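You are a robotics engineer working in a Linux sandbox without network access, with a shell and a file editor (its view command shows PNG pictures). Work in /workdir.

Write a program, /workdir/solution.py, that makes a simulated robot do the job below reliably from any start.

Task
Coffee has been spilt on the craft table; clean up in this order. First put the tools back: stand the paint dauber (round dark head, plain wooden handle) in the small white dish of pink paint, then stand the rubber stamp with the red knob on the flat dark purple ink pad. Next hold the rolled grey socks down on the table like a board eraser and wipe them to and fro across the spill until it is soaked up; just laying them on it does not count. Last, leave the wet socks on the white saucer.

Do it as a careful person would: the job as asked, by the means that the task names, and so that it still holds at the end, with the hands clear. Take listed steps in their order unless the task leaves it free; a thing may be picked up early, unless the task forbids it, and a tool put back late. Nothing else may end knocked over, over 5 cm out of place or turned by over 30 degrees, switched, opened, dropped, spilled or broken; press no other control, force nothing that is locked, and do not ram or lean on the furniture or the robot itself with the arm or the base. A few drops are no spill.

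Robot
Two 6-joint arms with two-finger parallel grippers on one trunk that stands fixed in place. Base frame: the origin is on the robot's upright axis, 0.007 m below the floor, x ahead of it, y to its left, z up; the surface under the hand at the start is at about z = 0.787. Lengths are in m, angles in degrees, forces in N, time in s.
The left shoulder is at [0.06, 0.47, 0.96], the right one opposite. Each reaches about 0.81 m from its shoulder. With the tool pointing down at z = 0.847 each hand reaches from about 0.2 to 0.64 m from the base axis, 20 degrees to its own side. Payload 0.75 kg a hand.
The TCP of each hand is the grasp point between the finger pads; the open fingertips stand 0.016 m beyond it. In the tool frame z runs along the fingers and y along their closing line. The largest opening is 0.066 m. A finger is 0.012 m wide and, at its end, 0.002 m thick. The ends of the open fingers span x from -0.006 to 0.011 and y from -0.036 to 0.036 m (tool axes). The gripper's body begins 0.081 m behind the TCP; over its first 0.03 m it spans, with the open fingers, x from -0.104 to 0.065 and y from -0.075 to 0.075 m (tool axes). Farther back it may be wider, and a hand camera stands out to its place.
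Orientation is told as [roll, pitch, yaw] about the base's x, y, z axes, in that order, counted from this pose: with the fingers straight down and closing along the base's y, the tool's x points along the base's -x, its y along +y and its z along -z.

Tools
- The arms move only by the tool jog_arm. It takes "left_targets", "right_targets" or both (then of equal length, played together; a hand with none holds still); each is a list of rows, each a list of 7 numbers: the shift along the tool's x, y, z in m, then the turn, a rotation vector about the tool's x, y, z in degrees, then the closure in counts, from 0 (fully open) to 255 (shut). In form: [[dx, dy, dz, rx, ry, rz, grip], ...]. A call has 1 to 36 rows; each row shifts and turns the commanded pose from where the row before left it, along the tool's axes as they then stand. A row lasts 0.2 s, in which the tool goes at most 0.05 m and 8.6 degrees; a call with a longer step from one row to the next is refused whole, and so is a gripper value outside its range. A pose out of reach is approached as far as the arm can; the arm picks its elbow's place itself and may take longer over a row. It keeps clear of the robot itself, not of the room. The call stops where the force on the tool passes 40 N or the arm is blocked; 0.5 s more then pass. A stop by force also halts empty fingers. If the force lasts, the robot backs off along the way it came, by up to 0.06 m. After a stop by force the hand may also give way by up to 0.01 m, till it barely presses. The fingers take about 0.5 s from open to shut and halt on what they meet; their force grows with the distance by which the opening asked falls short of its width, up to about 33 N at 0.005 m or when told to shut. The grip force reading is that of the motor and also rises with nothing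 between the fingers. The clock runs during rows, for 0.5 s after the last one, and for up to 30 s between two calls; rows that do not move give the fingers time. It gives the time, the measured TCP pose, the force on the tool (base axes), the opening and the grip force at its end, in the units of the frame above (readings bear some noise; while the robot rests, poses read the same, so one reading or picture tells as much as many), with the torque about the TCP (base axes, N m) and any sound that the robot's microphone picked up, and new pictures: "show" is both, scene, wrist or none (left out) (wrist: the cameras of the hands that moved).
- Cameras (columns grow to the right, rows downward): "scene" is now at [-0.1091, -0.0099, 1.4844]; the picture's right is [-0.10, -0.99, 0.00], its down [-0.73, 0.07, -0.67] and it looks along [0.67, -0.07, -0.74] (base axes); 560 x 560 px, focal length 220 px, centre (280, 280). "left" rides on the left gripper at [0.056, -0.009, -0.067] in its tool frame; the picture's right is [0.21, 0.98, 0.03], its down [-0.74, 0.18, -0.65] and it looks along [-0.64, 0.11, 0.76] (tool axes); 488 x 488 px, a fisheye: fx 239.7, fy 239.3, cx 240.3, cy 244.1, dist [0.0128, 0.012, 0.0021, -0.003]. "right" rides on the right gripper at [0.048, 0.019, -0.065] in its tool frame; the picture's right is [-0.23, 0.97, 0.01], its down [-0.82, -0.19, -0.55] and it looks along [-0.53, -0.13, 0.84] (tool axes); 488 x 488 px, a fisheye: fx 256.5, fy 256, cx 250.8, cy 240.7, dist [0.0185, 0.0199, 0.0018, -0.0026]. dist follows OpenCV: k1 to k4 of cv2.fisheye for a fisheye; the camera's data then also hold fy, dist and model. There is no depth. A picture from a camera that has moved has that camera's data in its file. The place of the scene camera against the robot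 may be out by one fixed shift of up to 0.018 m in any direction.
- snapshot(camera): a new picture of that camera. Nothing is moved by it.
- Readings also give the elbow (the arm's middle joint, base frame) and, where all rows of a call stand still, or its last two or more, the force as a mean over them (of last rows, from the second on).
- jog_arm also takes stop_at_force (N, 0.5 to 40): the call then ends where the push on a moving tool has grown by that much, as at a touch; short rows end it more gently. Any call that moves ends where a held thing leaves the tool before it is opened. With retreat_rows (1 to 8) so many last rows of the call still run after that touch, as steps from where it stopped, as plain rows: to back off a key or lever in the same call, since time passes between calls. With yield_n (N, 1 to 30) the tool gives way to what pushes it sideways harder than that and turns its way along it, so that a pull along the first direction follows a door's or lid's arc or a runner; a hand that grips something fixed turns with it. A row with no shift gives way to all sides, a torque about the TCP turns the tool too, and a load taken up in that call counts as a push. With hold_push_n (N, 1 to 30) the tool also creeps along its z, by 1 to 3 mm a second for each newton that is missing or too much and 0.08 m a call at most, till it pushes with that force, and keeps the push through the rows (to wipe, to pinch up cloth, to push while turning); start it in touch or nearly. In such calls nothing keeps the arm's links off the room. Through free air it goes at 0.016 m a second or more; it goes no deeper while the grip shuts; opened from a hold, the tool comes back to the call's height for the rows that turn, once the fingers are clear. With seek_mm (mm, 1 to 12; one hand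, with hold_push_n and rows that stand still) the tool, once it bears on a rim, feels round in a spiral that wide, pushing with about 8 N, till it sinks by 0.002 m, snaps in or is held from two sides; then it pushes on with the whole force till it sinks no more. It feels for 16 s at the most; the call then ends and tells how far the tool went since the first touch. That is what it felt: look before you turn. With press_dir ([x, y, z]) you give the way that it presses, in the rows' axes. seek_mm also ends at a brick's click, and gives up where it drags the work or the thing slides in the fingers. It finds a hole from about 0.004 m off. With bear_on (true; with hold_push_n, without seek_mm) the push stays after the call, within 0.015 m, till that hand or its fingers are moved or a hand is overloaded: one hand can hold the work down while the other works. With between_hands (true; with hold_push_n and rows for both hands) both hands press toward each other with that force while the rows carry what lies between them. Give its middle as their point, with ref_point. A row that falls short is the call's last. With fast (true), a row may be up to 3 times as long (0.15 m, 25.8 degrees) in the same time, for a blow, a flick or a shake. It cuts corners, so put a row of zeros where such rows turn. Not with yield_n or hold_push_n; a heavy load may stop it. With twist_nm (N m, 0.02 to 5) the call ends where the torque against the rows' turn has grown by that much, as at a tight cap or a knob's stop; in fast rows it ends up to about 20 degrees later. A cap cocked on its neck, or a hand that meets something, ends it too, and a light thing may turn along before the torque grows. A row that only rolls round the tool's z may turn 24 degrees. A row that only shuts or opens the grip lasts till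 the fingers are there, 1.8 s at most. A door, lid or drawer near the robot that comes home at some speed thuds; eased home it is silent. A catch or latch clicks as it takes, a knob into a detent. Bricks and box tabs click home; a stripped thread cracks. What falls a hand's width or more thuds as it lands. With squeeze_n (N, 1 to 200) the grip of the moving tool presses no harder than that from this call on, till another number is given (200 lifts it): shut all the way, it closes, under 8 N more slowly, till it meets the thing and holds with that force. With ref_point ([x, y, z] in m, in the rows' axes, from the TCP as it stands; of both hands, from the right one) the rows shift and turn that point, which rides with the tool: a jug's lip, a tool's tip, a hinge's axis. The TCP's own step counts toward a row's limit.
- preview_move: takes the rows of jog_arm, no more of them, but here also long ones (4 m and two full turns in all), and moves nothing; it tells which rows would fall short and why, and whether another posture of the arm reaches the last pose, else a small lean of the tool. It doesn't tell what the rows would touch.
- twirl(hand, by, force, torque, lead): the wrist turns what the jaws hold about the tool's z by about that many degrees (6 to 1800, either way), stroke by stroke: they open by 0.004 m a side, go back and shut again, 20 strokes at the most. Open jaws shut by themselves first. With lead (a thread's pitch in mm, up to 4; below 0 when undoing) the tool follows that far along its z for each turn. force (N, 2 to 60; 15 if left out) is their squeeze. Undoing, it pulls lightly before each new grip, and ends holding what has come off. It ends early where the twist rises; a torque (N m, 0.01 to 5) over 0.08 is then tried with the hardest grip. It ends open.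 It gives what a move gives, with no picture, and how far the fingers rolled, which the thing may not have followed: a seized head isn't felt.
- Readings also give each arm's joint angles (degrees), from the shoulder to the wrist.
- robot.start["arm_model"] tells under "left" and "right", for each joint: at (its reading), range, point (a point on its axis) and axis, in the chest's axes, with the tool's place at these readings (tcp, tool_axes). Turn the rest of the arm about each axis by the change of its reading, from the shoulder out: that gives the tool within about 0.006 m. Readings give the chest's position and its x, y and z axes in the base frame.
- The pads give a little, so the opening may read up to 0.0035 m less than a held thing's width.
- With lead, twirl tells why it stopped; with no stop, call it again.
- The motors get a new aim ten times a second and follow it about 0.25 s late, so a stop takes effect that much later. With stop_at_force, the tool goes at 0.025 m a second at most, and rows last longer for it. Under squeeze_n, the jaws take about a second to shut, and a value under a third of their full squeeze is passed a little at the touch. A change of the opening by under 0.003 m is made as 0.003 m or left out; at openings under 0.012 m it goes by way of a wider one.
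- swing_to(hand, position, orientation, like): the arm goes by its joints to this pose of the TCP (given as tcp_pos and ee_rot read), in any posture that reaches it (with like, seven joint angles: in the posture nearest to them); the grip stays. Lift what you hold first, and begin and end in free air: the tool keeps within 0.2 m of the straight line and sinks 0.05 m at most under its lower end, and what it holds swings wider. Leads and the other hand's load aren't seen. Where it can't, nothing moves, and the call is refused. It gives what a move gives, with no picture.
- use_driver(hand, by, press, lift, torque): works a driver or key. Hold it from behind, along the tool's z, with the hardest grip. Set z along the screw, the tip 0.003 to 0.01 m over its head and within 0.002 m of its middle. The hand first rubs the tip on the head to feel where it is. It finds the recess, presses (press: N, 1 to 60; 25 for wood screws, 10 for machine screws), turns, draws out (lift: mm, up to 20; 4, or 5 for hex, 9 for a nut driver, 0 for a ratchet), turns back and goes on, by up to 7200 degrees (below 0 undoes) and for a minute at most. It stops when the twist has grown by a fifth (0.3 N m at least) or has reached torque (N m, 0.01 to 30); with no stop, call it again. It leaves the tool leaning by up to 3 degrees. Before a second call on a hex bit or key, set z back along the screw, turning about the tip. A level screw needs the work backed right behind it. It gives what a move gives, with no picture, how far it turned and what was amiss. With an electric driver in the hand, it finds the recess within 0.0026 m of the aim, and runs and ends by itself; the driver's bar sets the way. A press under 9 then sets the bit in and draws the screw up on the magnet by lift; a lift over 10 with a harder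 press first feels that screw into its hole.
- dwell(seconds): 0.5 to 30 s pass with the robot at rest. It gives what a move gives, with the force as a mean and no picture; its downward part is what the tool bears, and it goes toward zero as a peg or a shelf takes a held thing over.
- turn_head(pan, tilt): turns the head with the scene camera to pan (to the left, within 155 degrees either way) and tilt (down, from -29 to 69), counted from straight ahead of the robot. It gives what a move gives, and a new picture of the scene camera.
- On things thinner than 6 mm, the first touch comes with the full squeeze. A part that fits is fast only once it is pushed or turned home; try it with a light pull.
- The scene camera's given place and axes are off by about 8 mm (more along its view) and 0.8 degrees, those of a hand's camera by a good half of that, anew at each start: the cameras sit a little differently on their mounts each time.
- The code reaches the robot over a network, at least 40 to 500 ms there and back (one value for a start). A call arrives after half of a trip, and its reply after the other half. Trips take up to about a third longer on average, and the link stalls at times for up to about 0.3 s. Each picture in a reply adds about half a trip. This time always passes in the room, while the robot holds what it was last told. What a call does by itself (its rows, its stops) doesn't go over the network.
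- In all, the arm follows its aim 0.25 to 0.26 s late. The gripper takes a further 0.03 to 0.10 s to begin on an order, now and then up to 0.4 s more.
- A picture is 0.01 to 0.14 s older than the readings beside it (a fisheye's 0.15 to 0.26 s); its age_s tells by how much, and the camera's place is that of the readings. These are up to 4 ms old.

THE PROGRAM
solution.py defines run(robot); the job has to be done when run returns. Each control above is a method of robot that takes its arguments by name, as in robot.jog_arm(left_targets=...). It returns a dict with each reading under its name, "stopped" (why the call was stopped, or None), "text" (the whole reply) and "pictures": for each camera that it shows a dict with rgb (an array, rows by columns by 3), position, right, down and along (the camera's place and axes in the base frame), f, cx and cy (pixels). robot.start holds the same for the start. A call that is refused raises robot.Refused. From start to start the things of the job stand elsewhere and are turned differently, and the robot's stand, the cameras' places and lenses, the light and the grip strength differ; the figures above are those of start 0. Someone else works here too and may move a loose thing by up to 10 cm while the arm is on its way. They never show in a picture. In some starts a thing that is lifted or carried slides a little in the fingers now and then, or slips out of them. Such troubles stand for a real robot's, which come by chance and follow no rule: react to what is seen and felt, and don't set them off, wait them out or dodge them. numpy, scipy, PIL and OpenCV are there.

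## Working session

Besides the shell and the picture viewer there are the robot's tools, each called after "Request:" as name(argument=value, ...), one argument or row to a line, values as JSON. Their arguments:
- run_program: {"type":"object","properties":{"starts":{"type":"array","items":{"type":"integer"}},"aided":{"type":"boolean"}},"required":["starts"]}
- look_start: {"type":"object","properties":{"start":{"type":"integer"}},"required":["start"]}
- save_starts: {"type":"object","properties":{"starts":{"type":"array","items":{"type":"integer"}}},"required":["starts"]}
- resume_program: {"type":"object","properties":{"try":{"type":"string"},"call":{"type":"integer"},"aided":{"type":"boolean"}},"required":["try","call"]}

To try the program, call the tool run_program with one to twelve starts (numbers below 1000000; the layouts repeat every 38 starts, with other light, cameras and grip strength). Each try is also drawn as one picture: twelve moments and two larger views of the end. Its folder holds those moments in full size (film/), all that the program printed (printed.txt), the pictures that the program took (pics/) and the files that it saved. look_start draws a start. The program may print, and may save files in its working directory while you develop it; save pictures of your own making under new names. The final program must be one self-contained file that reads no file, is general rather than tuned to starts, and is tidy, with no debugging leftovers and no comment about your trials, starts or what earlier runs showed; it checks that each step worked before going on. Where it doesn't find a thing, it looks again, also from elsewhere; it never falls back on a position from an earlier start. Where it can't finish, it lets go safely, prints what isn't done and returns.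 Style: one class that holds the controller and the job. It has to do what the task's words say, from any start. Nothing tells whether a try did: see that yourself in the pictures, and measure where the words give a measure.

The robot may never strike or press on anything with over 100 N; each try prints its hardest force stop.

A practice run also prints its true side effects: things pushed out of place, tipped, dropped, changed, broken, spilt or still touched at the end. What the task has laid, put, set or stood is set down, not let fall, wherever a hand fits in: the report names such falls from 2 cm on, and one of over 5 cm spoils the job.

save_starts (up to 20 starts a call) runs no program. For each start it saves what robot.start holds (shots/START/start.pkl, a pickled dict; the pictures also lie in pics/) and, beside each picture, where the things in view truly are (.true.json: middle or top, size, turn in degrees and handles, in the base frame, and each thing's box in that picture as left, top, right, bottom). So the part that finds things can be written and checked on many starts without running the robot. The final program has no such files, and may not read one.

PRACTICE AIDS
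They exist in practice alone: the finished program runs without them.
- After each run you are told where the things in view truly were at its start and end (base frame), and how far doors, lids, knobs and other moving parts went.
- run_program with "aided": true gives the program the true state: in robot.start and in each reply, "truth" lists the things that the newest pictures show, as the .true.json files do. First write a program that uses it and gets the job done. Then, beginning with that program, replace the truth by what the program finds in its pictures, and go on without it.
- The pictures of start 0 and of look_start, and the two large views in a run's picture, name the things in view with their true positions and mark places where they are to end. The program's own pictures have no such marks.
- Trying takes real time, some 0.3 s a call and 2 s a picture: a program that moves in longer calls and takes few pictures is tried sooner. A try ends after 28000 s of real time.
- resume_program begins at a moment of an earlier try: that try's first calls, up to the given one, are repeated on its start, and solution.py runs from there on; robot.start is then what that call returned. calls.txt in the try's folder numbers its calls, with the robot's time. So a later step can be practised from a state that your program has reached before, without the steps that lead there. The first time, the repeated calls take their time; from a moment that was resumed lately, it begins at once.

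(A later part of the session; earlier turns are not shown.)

```bash
cd /workdir && cat src/b_vision.py
```

```text
# ---------------------------------------------------------------- cameras

FISHEYE_RIM = 1.09
FAIR_MATCH, GOOD_MATCH, SURE_MATCH, CLEAN_MATCH = 0.58, 0.7, 0.77, 0.9
SLACKS = np.linspace(-1, 1, 9)
OPEN_HALF = 0.033
# Corners of the +y finger, y counted from its pad: the two of its tip and the far ends of the edges that leave them.
FINGER = np.array([[-2.5, 0, 16], [7.4, 1.4, 16], [-19.9, 4.2, -40], [16.8, 16.4, -25]]) / 1000
FINGER_ROOT = np.array([[-6, 0, -5], [13, 0, -10], [-26, 5, -60], [22, 3, -60], [25, 30, -60], [0, 34, -60]]) / 1000


def white_balance(rgb):
    """Channel gains that make the large pale surfaces of a picture neutral."""
    pixels = cv2.blur(rgb, (5, 5))[::3, ::3].reshape(-1, 3).astype(float)
    tints = np.log(pixels[(pixels.min(1) > 70) & (pixels.max(1) < 245)])
    tints -= tints.mean(1, keepdims=True)
    cast = np.zeros(3)
    for width in (0.2, 0.12, 0.08):
        pale = tints[np.abs(tints - cast).max(1) < width]
        if len(pale) > 50:
            cast = np.median(pale, 0)
    return np.exp(-cast)


def camera_of(picture):
    axes = np.array([picture["right"], picture["down"], picture["along"]], float).T
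    return SimpleNamespace(rgb=np.ascontiguousarray(picture["rgb"], np.uint8), eye=np.array(picture["position"], float),
                           axes=spin(spin_of(axes)), centre=np.array([picture["cx"], picture["cy"]]),
                           focal=np.array([picture["f"], picture.get("fy", picture["f"])]),
                           lens=np.array(picture["dist"]) if picture.get("model") == "fisheye" else None)


def lens_stretch(view, angle):
    return np.polyval([*view.lens[::-1], 1], np.minimum(angle, 1.3) ** 2)


def project(view, points):
    local = (points - view.eye) @ view.axes
    if view.lens is None:
        flat = local[..., :2] / np.maximum(local[..., 2:], 0.01)
    else:
        angle = np.arctan2(length(local[..., :2]), local[..., 2])
        flat = unit(local[..., :2]) * (angle * lens_stretch(view, angle))[..., None]
    return flat * view.focal + view.centre


def pixel_rays(view):
    flat = (np.moveaxis(np.indices(view.rgb.shape[:2])[::-1], 0, -1) - view.centre) / view.focal
    if view.lens is None:
        return unit(at_height(flat, 1.0)) @ view.axes.T
    angle = radius = length(flat)
    for _ in range(5):
        angle = radius / lens_stretch(view, angle)
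    return at_height(unit(flat) * np.sin(angle)[..., None], np.cos(angle)) @ view.axes.T


def meet_level(view, rays, z):
    return view.eye + rays * ((z - view.eye[2]) / np.minimum(rays[..., 2:], -0.02))


def in_zone(points):
    return ((points[..., :2] > ZONE_LOW) & (points[..., :2] < ZONE_HIGH)).all(-1)


def sample(image, pixels):
    return ndimage.map_coordinates(image.astype(np.float32), [pixels[..., 1], pixels[..., 0]], order=1)


def mount_error(picture, tcp, tool):
    """Where a hand camera truly sits against its stated place (tool axes), from the edges of its open fingers."""
    view = camera_of(picture)
    view.eye, view.axes = tool.T @ (view.eye - tcp), tool.T @ view.axes
    brightness = cv2.GaussianBlur(view.rgb, (0, 0), 1).max(2) / 100
    edges = ((FINGER[0], FINGER[2], (0, -1, 0), 16), (FINGER[1], FINGER[3], (0.7, 0.7, 0), 16),
             (FINGER[0], FINGER[1] * (1, 0, 1), (0, -1, 0), 4))
    points = np.vstack([np.linspace(a, b, 2 * n + 1)[1::2] for a, b, _, n in edges]) + (0, OPEN_HALF, 0)
    outward = np.vstack([[normal] * n for _, _, normal, n in edges])
    points, outward = (np.vstack([v, v * (1, -1, 1)]) for v in (points, outward))
    best = np.zeros(3)
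    for count, step, width in ((9, 0.002, 0.0016), (3, 0.001, 0.001), (3, 0.0004, 0.0006)):
        trials = best + step * (np.indices([2 * count + 1] * 3).reshape(3, -1).T - count)
        outside, inside = (sample(brightness, project(view, points + side * outward - trials[:, None]))
                           for side in (width, -width))
        contrast = np.tanh(outside - inside).mean(1)
        best = trials[contrast.argmax()]
    return best, contrast.max()


def make_view(picture, gain, eye_shift):
    """A picture with its rays and its colours; brightness is counted in units of the table's."""
    view = camera_of(picture)
    view.eye = view.eye + eye_shift
    view.rays = pixel_rays(view)
    view.hidden = (view.rays @ view.axes[:, 2] < np.cos(FISHEYE_RIM)) & (view.lens is not None)
    rgb = cv2.GaussianBlur(view.rgb.astype(np.float32), (0, 0), 0.4 if view.lens is None else 0.9)
    hue, view.sat, value = cv2.split(cv2.cvtColor((rgb * gain / 255).astype(np.float32), cv2.COLOR_RGB2HSV))
    view.hue = wrap(hue)
    wood = (view.hue > 22) & (view.hue < 50) & (view.sat > 0.25) & (view.sat < 0.56) & (value > 0.2)
    wood &= in_zone(meet_level(view, view.rays, ROUGH_TABLE_Z))
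    view.wood_sat, level = (np.median(view.sat[wood]), np.percentile(value[wood], 60)) if wood.sum() > 200 else (0.43, 0.7)
    view.value = value / level
    view.masks = colour_masks(view)
    view.bare = np.minimum(view.masks["wood"] + view.masks["coffee"], 1)
    return view


def colour_masks(view, pixels=..., slack=0):
    """How much each pixel has each colour, from 0 to 1; a slack from -1 to 1 narrows or widens the things' colours."""
    hue, sat, value = view.hue[pixels], view.sat[pixels], view.value[pixels]
    brown, pale = ramp(hue, 2, 7) * ramp(hue, 52, 46), ramp(sat, 0.28, 0.17)
    darkness = value * (1 + sat) - 0.1 * slack
    if view.lens is None:
        black = ramp(darkness, 0.92, 0.62)
    else:
        black = ramp(darkness, 0.72, 0.52) * ramp(value * (sat - 0.25), 0.06, 0.02)
    return {
        "black": black,
        "red": ramp(hue - 7 * slack, 13, 9) * ramp(hue, -19, -14) * ramp(sat, 0.4, 0.52) * ramp(value, 0.08, 0.16),
        "pink": ramp(hue - 6 * slack, -2, -10) * ramp(hue, -65, -55) * ramp(sat, 0.22, 0.38) * ramp(value, 0.3, 0.45),
        "purple": ramp(hue, -60, -75) * ramp(hue, -122, -114) * ramp(sat + 0.08 * slack, 0.3, 0.42) * ramp(value, 0.08, 0.16),
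        "grey": pale * ramp(value, 0.1, 0.2) * ramp(value - 0.33 * np.minimum(slack, 0.4), 1.05, 0.95),
        "white": pale * ramp(value + 0.25 * slack, 0.7, 0.9),
        "dark": ramp(value * (0.6 + sat), 0.55, 0.4),
        "tan": ramp(hue, -50, -40) * ramp(hue, 80, 68) * ramp(sat, 0.13, 0.21) * ramp(sat, 0.8, 0.72) * ramp(value, 0.3, 0.42),
        "coffee": brown * ramp(sat - view.wood_sat, 0.07, 0.15) * ramp(value, 0.2, 0.3),
        "wood": brown * ramp(hue, 17, 23) * ramp(np.abs(sat - view.wood_sat), 0.16, 0.1) * ramp(value, 0.35, 0.45),
    }


# ---------------------------------------------------------------- finding things

def outline(eye, part):
    """The outline of a convex part on a plane at unit distance from the eye, and that plane's axes."""
    ahead = unit(part.mean(0) - eye)
    frame = np.linalg.svd(ahead[None])[2][[1, 2, 0]]
    frame[2] = ahead
    flat = flatten(unit(part - eye), frame)
    return flat[cv2.convexHull(flat.astype(np.float32), returnPoints=False)[:, 0]], frame


def flatten(rays, frame):
    local = rays @ frame.T
    return local[:, :2] / np.maximum(local[:, 2:], 0.05)


def angle_outside(eye, part, rays):
    """By how much each ray misses a convex part; negative where it hits."""
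    corners, frame = outline(eye, part)
    normals = unit((np.roll(corners, -1, 0) - corners)[:, ::-1] * (1, -1))
    return (flatten(rays, frame) @ normals.T - (normals * corners).sum(1)).max(1)


def silhouette(view, parts, grow=0):
    """The pixels that convex parts (base frame) cover, widened by `grow` pixels."""
    image = np.zeros(view.hidden.shape, np.uint8)
    for part in parts:
        corners, frame = outline(view.eye, part)
        border = np.linspace(corners, np.roll(corners, -1, 0), 8, endpoint=False, axis=1).reshape(-1, 2)
        pixels = project(view, view.eye + at_height(border, 1.0) @ frame)
        cv2.fillPoly(image, [np.round(pixels).astype(np.int32)], 1)
    return cv2.dilate(image, cv2.getStructuringElement(cv2.MORPH_ELLIPSE, (2 * grow + 1,) * 2)) > 0


def thing_at(name, foot, axes, size=1.0, match=0.0, in_view=0.0):
    return SimpleNamespace(name=name, foot=np.array(foot, float), axes=axes, size=size, match=match, in_view=in_view)


def lean_of(thing):
    return np.degrees(np.arccos(np.clip(thing.axes[2, 2], -1, 1)))


def has_fallen(thing):
    return lean_of(thing) > 25


def stands_on(thing, level):
    """Whether a thing is upright on the table at this height, or on something flat that lies there."""
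    return lean_of(thing) < 17 and -0.025 < thing.foot[2] - level < 0.04


def point_of(thing, local):
    return thing.foot + np.asarray(local) @ thing.axes.T


def body_of(thing):
    return [point_of(thing, part * thing.size) for part in SHAPES[thing.name].body]


def colour_gap(form, eye, rays):
    """Angle from each ray to the visible coloured region of a shape, all in the shape's own frame."""
    gap = np.min([angle_outside(eye, part, rays) for part in form.coloured], 0)
    for part in form.masking:
        if (part[:, 2].mean() - form.centre[2]) * (eye[2] - form.centre[2]) > 0:
            gap = np.maximum(gap, -angle_outside(eye, part, rays))
    if form.window is not None:
        gap = np.maximum(gap, angle_outside(eye, form.window, rays))
    return gap


def fit(view, guess, stages=(0.2, 0.07, 0.02)):
    """Move a guessed thing until its outline matches its colour in the view; `match` is their overlap, from 0 to 1."""
    form = SHAPES[guess.name]
    lean_spread = 8 if has_fallen(guess) else form.lean_spread
    height_spread, *turn_spread = (0.0005, 0.3, 0.3, 60) if view.lens is None else (0.012, lean_spread, lean_spread, 7)
    start = point_of(guess, form.centre)
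    pixel = 1 / view.focal[0]
    spread = np.array([0.1, 0.1, height_spread, *np.radians(turn_spread), form.size_spread, 0.5 * pixel])

    def unpack(x):
        x = x * spread
        return start + x[:3], spin([x[3], x[4], 0]) @ spin(x[5] * UP) @ guess.axes, np.exp(x[6]), x[7]

    def gaps(x, rays):
        centre, axes, size, swell = unpack(x)
        return colour_gap(form, (view.eye - centre) @ axes / size + form.centre, rays @ axes) - swell

    def surroundings(x, count):
        """Some of the rays about the thing, with its colour taken as widely as suits the outline best."""
        towards = unpack(x)[0] - view.eye
        radius = np.arctan(form.extent / length(towards))
        rows, columns = np.nonzero(view.rays @ unit(towards) > np.cos(1.5 * radius + 2 * pixel))
        keep = np.random.default_rng(0).permutation(len(rows))[:count]
        index = rows[keep], columns[keep]
        rays, clear = view.rays[index], ~view.hidden[index]
        gap, shades = gaps(x, rays), colour_masks(view, index, SLACKS[:, None])[form.colour]
        inside, seen = gap < 0, (shades > 0.5) & (gap < 0.3 * radius + pixel)
        overlaps = (inside & seen & clear).sum(1) / np.maximum(((inside | seen) & clear).sum(1), 0.25 * inside.sum() + 1)
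        best = np.argmax(overlaps - 0.02 * np.abs(SLACKS))
        return SimpleNamespace(rays=rays, clear=clear, gap=gap, radius=radius, seen=shades[best], match=overlaps[best],
                               in_view=(inside & clear).sum() / max(inside.sum(), 1))

    x = np.zeros(len(spread))
    for softness in stages:
        patch = surroundings(x, int(150 / softness))
        soft = max(softness * patch.radius, 0.6 * pixel)
        near = patch.clear & (np.abs(patch.gap) < 3 * soft)
        if near.sum() < 12:
            return thing_at(guess.name, guess.foot, guess.axes)
        rays, seen, weight = patch.rays[near], patch.seen[near], 25 / np.sqrt(near.sum())
        x = least_squares(lambda x: np.r_[weight * (0.5 - 0.5 * np.tanh(gaps(x, rays) / soft) - seen), x], x,
                          x_scale="jac", ftol=2e-3, max_nfev=12).x
    centre, axes, size, _ = unpack(x)
    patch = surroundings(x, 4000)
    return thing_at(guess.name, centre - axes @ form.centre * size, axes, size, patch.match, patch.in_view)


def from_above(view, image, z):
    """An image laid onto the table's grid at height z; zero where the camera does not see."""
    return sample(image * ~view.hidden, project(view, at_height(CELLS, z)))


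def likely_places(view, form, level, allowed):
    """Places at height `level` with a patch of about this shape's colour and size, the likeliest first."""
    patches = from_above(view, view.masks[form.colour], level + form.centre[2])
    width = 0.55 * form.extent / CELL
    response = ndimage.gaussian_filter(patches, width) - ndimage.gaussian_filter(patches, 1.8 * width)
    peaks = allowed & (response > 0.04) & (response == ndimage.maximum_filter(response, int(3 * width)))
    response *= 0.05 + ndimage.gaussian_filter(from_above(view, view.bare, level), 3 * width) ** 2
    return list(at_height(CELLS[peaks], level)[np.argsort(-response[peaks])[:12 if view.lens is None else 6]])


def bare_around(view, thing):
    """How much of the ring around a thing is bare or wet table."""
    form = SHAPES[thing.name]
    centre = point_of(thing, form.centre)
    off_centre = length(view.rays - unit(centre - view.eye)) * length(centre - view.eye) / form.extent
    ring = (off_centre > 1.2) & (off_centre < 1.9) & ~view.hidden
    return view.bare[ring].mean() if ring.any() else 0.0


def merit(view, thing):
    """Of look-alikes, the one that fits best, stands free and is in easy reach is most likely the job's."""
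    remoteness = ramp(length((thing.foot[:2] - WORK_MIDDLE) / WORK_HALF_SIZE), 0.8, 1.6)
    return thing.match + 0.3 * bare_around(view, thing) + 0.2 * thing.in_view - 0.3 * remoteness


def find(view, name, level, allowed, expected=None):
    """The best match for a thing that rests at height `level` on one of the allowed cells, or None."""
    form = SHAPES[name]
    turns = [expected.axes] if expected else turn("z", [0] if form.is_round else range(0, 360, 45))
    guesses = [[thing_at(name, place, axes) for axes in turns] for place in likely_places(view, form, level, allowed)]
    found = [fit(view, expected)] if expected else []
    for group in guesses:
        rough = sorted((fit(view, guess, stages=(0.2,)) for guess in group), key=lambda thing: -thing.match)
        found += [fit(view, thing) for thing in rough[:3] if thing.match > 0.5]
    return max((thing for thing in found if thing.match > FAIR_MATCH), key=lambda thing: merit(view, thing), default=None)


def edge_colours(view):
    """A picture's colours on a scale on which a shadow's edge counts little."""
    colours = np.log(cv2.GaussianBlur(view.rgb.astype(np.float32), (0, 0), 1) + 15)
    return colours - 0.85 * colours.mean(2, keepdims=True)


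def flank_curves(eye, flanks, feet, axes):
    """Points along both sides of a round tool, for each foot and axis; a flank joins two (radius, height) pairs in mm."""
    radii, heights = np.array([np.linspace(*flank, 5).T for flank in flanks]).swapaxes(0, 1)[..., None] / 1000
    aside = unit(np.cross(axes, eye - feet))
    return np.hstack([feet + heights * axes + side * radii * aside for side in (1, -1)])


def rim_curves(eye, rims, feet, axes):
    """Points on the near arcs of rims (radius, height, facing), or on the far arc of an end that faces the eye."""
    radii, heights, facing = np.array(rims).T[..., None, None] / 1000
    aside = unit(np.cross(axes, eye - feet))
    faces_eye = facing * (((eye - feet) * axes).sum(-1, keepdims=True) - heights) > 0
    arc = np.linspace(-1, 1, 5)[:, None] + np.pi * faces_eye
    return feet + heights * axes + radii * (np.cos(arc) * np.cross(aside, axes) + np.sin(arc) * aside)


def edge_match(view, colours, form, feet, axes, width):
    """From 0 to 1 for each foot and axis: how well a tool's outline lies on edges and its bands have their colours."""
    def index(pixels):
        return tuple(np.clip(np.round(pixels).astype(int), 0, len(colours) - 1).T[::-1])

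    pose = feet[:, None, None], axes[:, None, None]
    pixels = project(view, np.hstack([flank_curves(view.eye, form.flanks, *pose), rim_curves(view.eye, form.rims, *pose)]))
    across = width * unit(np.gradient(pixels, axis=2))[..., ::-1] * (1, -1)
    one, other = index(pixels + across), index(pixels - across)
    clear, change = ~(view.hidden[one] | view.hidden[other]), length(colours[one] - colours[other])
    match = np.where(clear, change ** 2 / (change ** 2 + 0.035 ** 2), 0.55).mean((0, 1))
    for colour, bands in form.bands.items():
        on_band = index(project(view, rim_curves(view.eye, bands, *pose)))
        match *= 0.4 + 0.6 * np.where(view.hidden[on_band], 0.7, view.masks[colour][on_band]).mean((0, 1))
    return match * ramp((unit(feet - view.eye) * axes).sum(-1), 1.1, 0.88), clear.mean((0, 1))


def trace_fallen(view, name, guess, spread):
    """Fit a fallen tool to the edges in a view by evolving trials about a guess: its centre, its lean and its yaw."""
    form, colours, random = SHAPES[name], edge_colours(view), np.random.default_rng(0)
    trials = guess + spread * random.uniform(-1, 1, (12000, 5))
    for blur in np.geomspace(0.005, 0.0004, 16):
        frames = turn("yz", trials[:, 3:])
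        feet = trials[:, :3] - frames @ form.centre
        width = 1.6 + 0.6 * blur * view.focal[0] / length(guess[:3] - view.eye)
        match, in_view = edge_match(view, colours, form, feet, frames[..., 2], width)
        match -= ramp(trials[:, 3], 105, 200) + 0.05 * ramp(trials[:, 3], 80, 65)
        order = np.argsort(100 * (trials[:, 2] - guess[2]) ** 2 - match)
        base, one, other = trials[order[random.integers(0, 50, (3, 1000))]]
        trials = base + random.uniform(0, 1, (1000, 1)) ** 2 * (one - other)
        trials += blur * random.normal(size=trials.shape) * (0.4, 0.4, 0.3, 700, 700)
    best = order[0]
    return thing_at(name, feet[best], frames[best], 1.0, match[best], in_view[best])


def find_any_way_up(view, name, level, allowed, expected=None):
    """As `find`, in a hand's view, but a tool that is not clearly standing is also tried lying and propped up."""
    was_fallen = expected is not None and has_fallen(expected)
    standing = find(view, name, level, allowed, None if was_fallen else expected)
    standing = standing if standing and stands_on(standing, level) else None
    if name not in TOOLS or standing and standing.match > 0.83:
        return standing
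    form = SHAPES[name]
    places = likely_places(view, form, level + 0.027 - form.centre[2], allowed)
    found = [trace_fallen(view, name, np.r_[place[:2], level + 0.022, 80, 0], (0.025, 0.025, 0.008, 28, 180)) for place in places]
    found += [refit(view, expected)] if was_fallen else []
    found = [thing for thing in found if has_fallen(thing)] + ([standing] if standing else [])
    return max((thing for thing in found if thing.match > SURE_MATCH), key=lambda thing: thing.match, default=None)


def refit(view, thing):
    if has_fallen(thing):
        guess = np.r_[point_of(thing, SHAPES[thing.name].centre), lean_of(thing), bearing(thing.axes[:, 2])]
        return trace_fallen(view, thing.name, guess, (0.015, 0.015, 0.01, 10, 15))
    return fit(view, thing)


def hide_behind(view, front, name, grow):
    """Blank out where `front` may cover the named thing, but not where that thing's colour shows all the same."""
    view.hidden |= silhouette(view, body_of(front), grow) & (view.masks[SHAPES[name].colour] < 0.5)


def around(point, radius):
    return length(CELLS - point[:2]) < radius


def footprint(part):
    """The cells of the table under a convex part."""
    cells = np.zeros(CELLS.shape[:2], np.uint8)
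    corners = np.round((part[:, :2] - ZONE_LOW) / CELL).astype(np.int32)[:, ::-1].copy()
    return cv2.fillConvexPoly(cells, cv2.convexHull(corners), 1) > 0


def distance_from(cells):
    return ndimage.distance_transform_edt(~cells) * CELL if cells.any() else np.ones(cells.shape)


def largest_patch(cells):
    labels, count = ndimage.label(cells)
    return labels == 1 + np.bincount(labels.ravel())[1:].argmax() if count else cells
```

```bash
cd /workdir && cat src/c_arms.py
```

```text
# ---------------------------------------------------------------- the arms
# A pose is (x, y, z, heading, tilt): the TCP, and the way and the angle by which the fingertips lean from straight down.

SIDES = {"right": -1, "left": 1}
SHOULDERS = {hand: np.array([0.06, 0.47 * side, 0.96]) for hand, side in SIDES.items()}
UPPER_ARM, FOREARM, HAND = 0.3059, 0.3, 0.1997
PLANNED_STRETCH, LONGEST_STRETCH = 0.582, 0.596
STAND_EDGE, STAND_TOP = 0.185, 0.835
DOWN = np.diag([-1.0, 1.0, -1.0])
RISE = np.array([0.0, 0.0, 1.0, 0.0, 0.0])
PINCH, TIP_PINCH = np.array([0.0015, 0.0, -0.006]), np.array([0.002, 0.0, 0.005])
LEAST_TILT, MOST_TILT, SELF_RIGHTING = -52, 65, 12
# Waist, shoulder and elbow, in degrees: how far each trails its command when it moves, and how far it sags.
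FRICTION, SAG = np.array([0.08, 1.1, 0.42]), np.array([0.0, 0.7, 0.2])
NARROW_PLAY = 0.012
NEVER = 1000.0
CLIMB = 0.01
LANE_PITCH, WIPE_STRIDE = 0.04, 0.016
# Aiming this far under the table presses with about 8 N and pushes the hand outward by the second figure.
WIPE_PRESS, WIPE_SPLAY = 0.007, 0.005


def other_hand(hand):
    return "left" if hand == "right" else "right"


def nearer_hand(place):
    return "left" if place[1] > 0 else "right"


def tool_axes(pose):
    return turn("yz", np.stack([-pose[..., 4], pose[..., 3]], -1)) @ DOWN


def wrist_of(hand, pose):
    return pose[..., :3] - HAND * tool_axes(pose)[..., 2] - SHOULDERS[hand]


def arm_angles(hand, pose):
    """Waist, shoulder (from upright) and elbow (from straight), in degrees."""
    wrist = wrist_of(hand, pose)
    stretch = np.clip(length(wrist), 0.1, LONGEST_STRETCH)
    elbow = np.arccos((stretch ** 2 - UPPER_ARM ** 2 - FOREARM ** 2) / (2 * UPPER_ARM * FOREARM))
    shoulder = np.arctan2(length(wrist[..., :2]), wrist[..., 2])
    shoulder = shoulder - np.arctan2(FOREARM * np.sin(elbow), UPPER_ARM + FOREARM * np.cos(elbow))
    return np.stack([bearing(wrist), np.degrees(shoulder), np.degrees(elbow)], -1)


def forearm_axes(angles):
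    return turn("ZY", np.stack([angles[..., 0], angles[..., 1] + angles[..., 2]], -1))


def with_lead(hand, pose, lead):
    """The TCP and the tool's axes when waist, shoulder and elbow are turned further by `lead`."""
    angles = arm_angles(hand, pose)
    forearm = forearm_axes(angles + lead)
    tool = forearm @ forearm_axes(angles).T @ tool_axes(pose)
    upper_arm = turn("ZY", (angles + lead)[:2])
    return SHOULDERS[hand] + UPPER_ARM * upper_arm[:, 2] + FOREARM * forearm[:, 2] + HAND * tool[:, 2], tool


def glide(hand, start, end, shares, bulge=0.0):
    """Poses at the given shares of the way from start to end, which goes round the shoulder."""
    ends = []
    for pose in (start, end):
        wrist = wrist_of(hand, pose)
        ends.append(np.array([bearing(wrist), length(wrist[:2]), *pose[2:]]))
    poses = ends[0] + shares[:, None] * (ends[1] - ends[0])
    radius = poses[:, 1] + bulge * np.sin(np.pi * shares)
    wrists = SHOULDERS[hand] + radius[:, None] * turn("z", poses[:, 0])[..., 0]
    poses[:, :2] = (wrists + HAND * tool_axes(poses)[..., 2])[:, :2]
    return poses


def eased(hand, start, end, stride, bulge=0.0):
    """One pose a row from start to end, at `stride` metres a row on average, setting off and arriving gently."""
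    way = length(np.diff(glide(hand, start, end, np.linspace(0, 1, 12), bulge)[:, :3], axis=0)).sum()
    rows = int(max(way / stride, np.abs(end[3:] - start[3:]).max() / 5)) + 2
    return glide(hand, start, end, 0.5 - 0.5 * np.cos(np.linspace(0, np.pi, rows + 1)[1:]), bulge)


def grip_poses(name, feet, headings, tilts):
    """The poses that hold a thing standing at `feet`; the three arguments broadcast."""
    poses = np.stack(np.broadcast_arrays(*np.moveaxis(feet, -1, 0), headings, tilts), -1).astype(float)
    poses[..., :3] += SHAPES[name].grip_height * UP - tool_axes(poses) @ PINCH
    return poses


def grip_on(thing, heading, tilt):
    """The pose that takes hold of a thing as it stands or lies, with the heading nearest to the given one."""
    form = SHAPES[thing.name]
    if has_fallen(thing):
        heading = heading + wrap(bearing(thing.axes[:, 2]) - heading, 180)
    height, pinch = (form.grip_height + 0.005, TIP_PINCH) if has_fallen(thing) else (form.grip_height, PINCH)
    pose = np.r_[point_of(thing, height * UP), heading, tilt]
    pose[:3] -= tool_axes(pose) @ pinch
    return pose


def upright_tilt(thing, tool):
    """The hand's tilt at which a thing that is gripped with these tool axes stands upright, and its lean if that is too much."""
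    up = thing.axes[:, 2] @ tool
    wanted = np.degrees(np.arctan2(-up[0], -up[2]))
    tilt = np.clip(wanted, LEAST_TILT, MOST_TILT)
    return tilt, abs(wanted - tilt)


def drawn_back(poses, rise):
    """Poses higher by `rise` and a little back along the fingers, from where the hand's camera sees the work."""
    poses = poses + rise * RISE
    poses[..., :2] -= 0.8 * rise * tool_axes(poses)[..., :2, 2]
    return poses


def lookout(hand, place):
    """A pose high over the table from which the hand's camera looks down on a place."""
    outward = place[:2] - SHOULDERS[hand][:2]
    reach = np.clip(length(outward) - 0.02, 0.25, 0.56)
    return np.r_[SHOULDERS[hand][:2] + reach * unit(outward), ROUGH_TABLE_Z + 0.16, bearing(outward), 8]


def hand_points(poses, opening):
    """Points on the two fingers, the camera and the gripper's body, eight for each."""
    finger = np.linspace([[-3, 2, 16], [8, 3, 16]], [[-24, 8, -55], [20, 32, -55]], 4).reshape(-1, 3) / 1000
    finger += (0, opening / 2, 0)
    camera = block(18, 32, -95, -55) + (0.055, 0, 0)
    body = np.array([(x, side * y, -81) for x, y in ((-104, 30), (-40, 75), (0, 75), (40, 75)) for side in (1, -1)]) / 1000
    local = np.array([finger, finger * (1, -1, 1), camera, body])
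    return poses[..., None, None, :3] + np.einsum("...ij,gpj->...gpi", tool_axes(poses), local)


def arm_parts(hand, elbow, tcp, tool):
    """Convex parts that enclose an arm."""
    joints = [SHOULDERS[hand] - 0.1 * UP, SHOULDERS[hand], np.array(elbow), tcp - HAND * tool[:, 2]]
    ball = lathe((15, -32), (35, 0), (15, 32), sides=10)
    gripper = [np.vstack([block(10, 38, 0, 16), block(32, 75, -140, -60)]), block(88, 28, -150, -65) - (0.016, 0, 0)]
    return [np.vstack([a + ball, b + ball]) for a, b in zip(joints, joints[1:])] + [tcp + part @ tool.T for part in gripper]


def wrist_bend(hand, poses):
    """The fingers' direction in the forearm's axes; the wrist locks up where its first part comes near zero."""
    return np.einsum("...ji,...j->...i", forearm_axes(arm_angles(hand, poses)), tool_axes(poses)[..., 2])


def strain(hand, poses):
    """How awkward poses are for an arm; NEVER where it cannot take them."""
    wrist, fingers = wrist_of(hand, poses), wrist_bend(hand, poses)
    stretch, twist = length(wrist), np.abs(poses[..., 3] - bearing(wrist))
    unfit = (stretch > PLANNED_STRETCH) | (stretch < 0.17) | (fingers[..., 0] < 0.15) | (fingers[..., 2] < -0.5) | (twist > 140)
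    return NEVER * unfit + ramp(stretch, 0.54, PLANNED_STRETCH) ** 2 + ramp(fingers[..., 0], 0.35, 0.15) + (twist / 150) ** 2


def grip_costs(hand, poses, room, shift, opening=2 * OPEN_HALF):
    """What it costs to come down to poses with the hand open: the arm's strain and nearness to other things."""
    stages = np.array([poses, drawn_back(poses, 0.03)])
    clearance = lookup(room, hand_points(stages, opening) - shift).min((0, -1))
    crowding = (2 * ramp(clearance, 0.03, 0) ** 2 + 10 * ramp(clearance, 0.006, 0)).sum(-1)
    tilt = poses[..., 4]
    leaning = 0.5 * ((tilt - 15) / 25) ** 2 + 3 * ramp(tilt, 40, 55)
    return strain(hand, poses) + crowding + leaning


def edge_risk(places):
    """From 0 to 1: how near places are to the table's front edge, over which a dropped thing may roll."""
    return ramp(places[..., 0], STAND_EDGE + 0.24, STAND_EDGE + 0.1)


def wiping_lanes(wet, pivot):
    """A line over wet points in steps of one row: to and fro along arcs about the pivot, from the inside out."""
    radii, angles = length(wet - pivot), bearing(wet - pivot)
    spread = max(np.ptp(radii) / 2 - 0.012, 0)
    line = []
    for radius in (radii.min() + radii.max()) / 2 + np.linspace(-spread, spread, int(np.ceil(2 * spread / LANE_PITCH)) + 1):
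        covered = angles[np.abs(radii - radius) <= max(0.03, np.abs(radii - radius).min())]
        half = max(np.radians(np.ptp(covered)) * radius / 2 + 0.01, 0.04)
        steps = np.linspace(-half, half, int(2 * half / WIPE_STRIDE) + 2)
        arc = pivot + radius * turn("z", (covered.min() + covered.max()) / 2 + np.degrees(steps / radius))[:, :2, 0]
        if line:
            line += list(np.linspace(line[-1], arc[0], int(length(arc[0] - line[-1]) / WIPE_STRIDE) + 2))
        line += [*arc, *arc[::-1]]
    return np.array(line)
```

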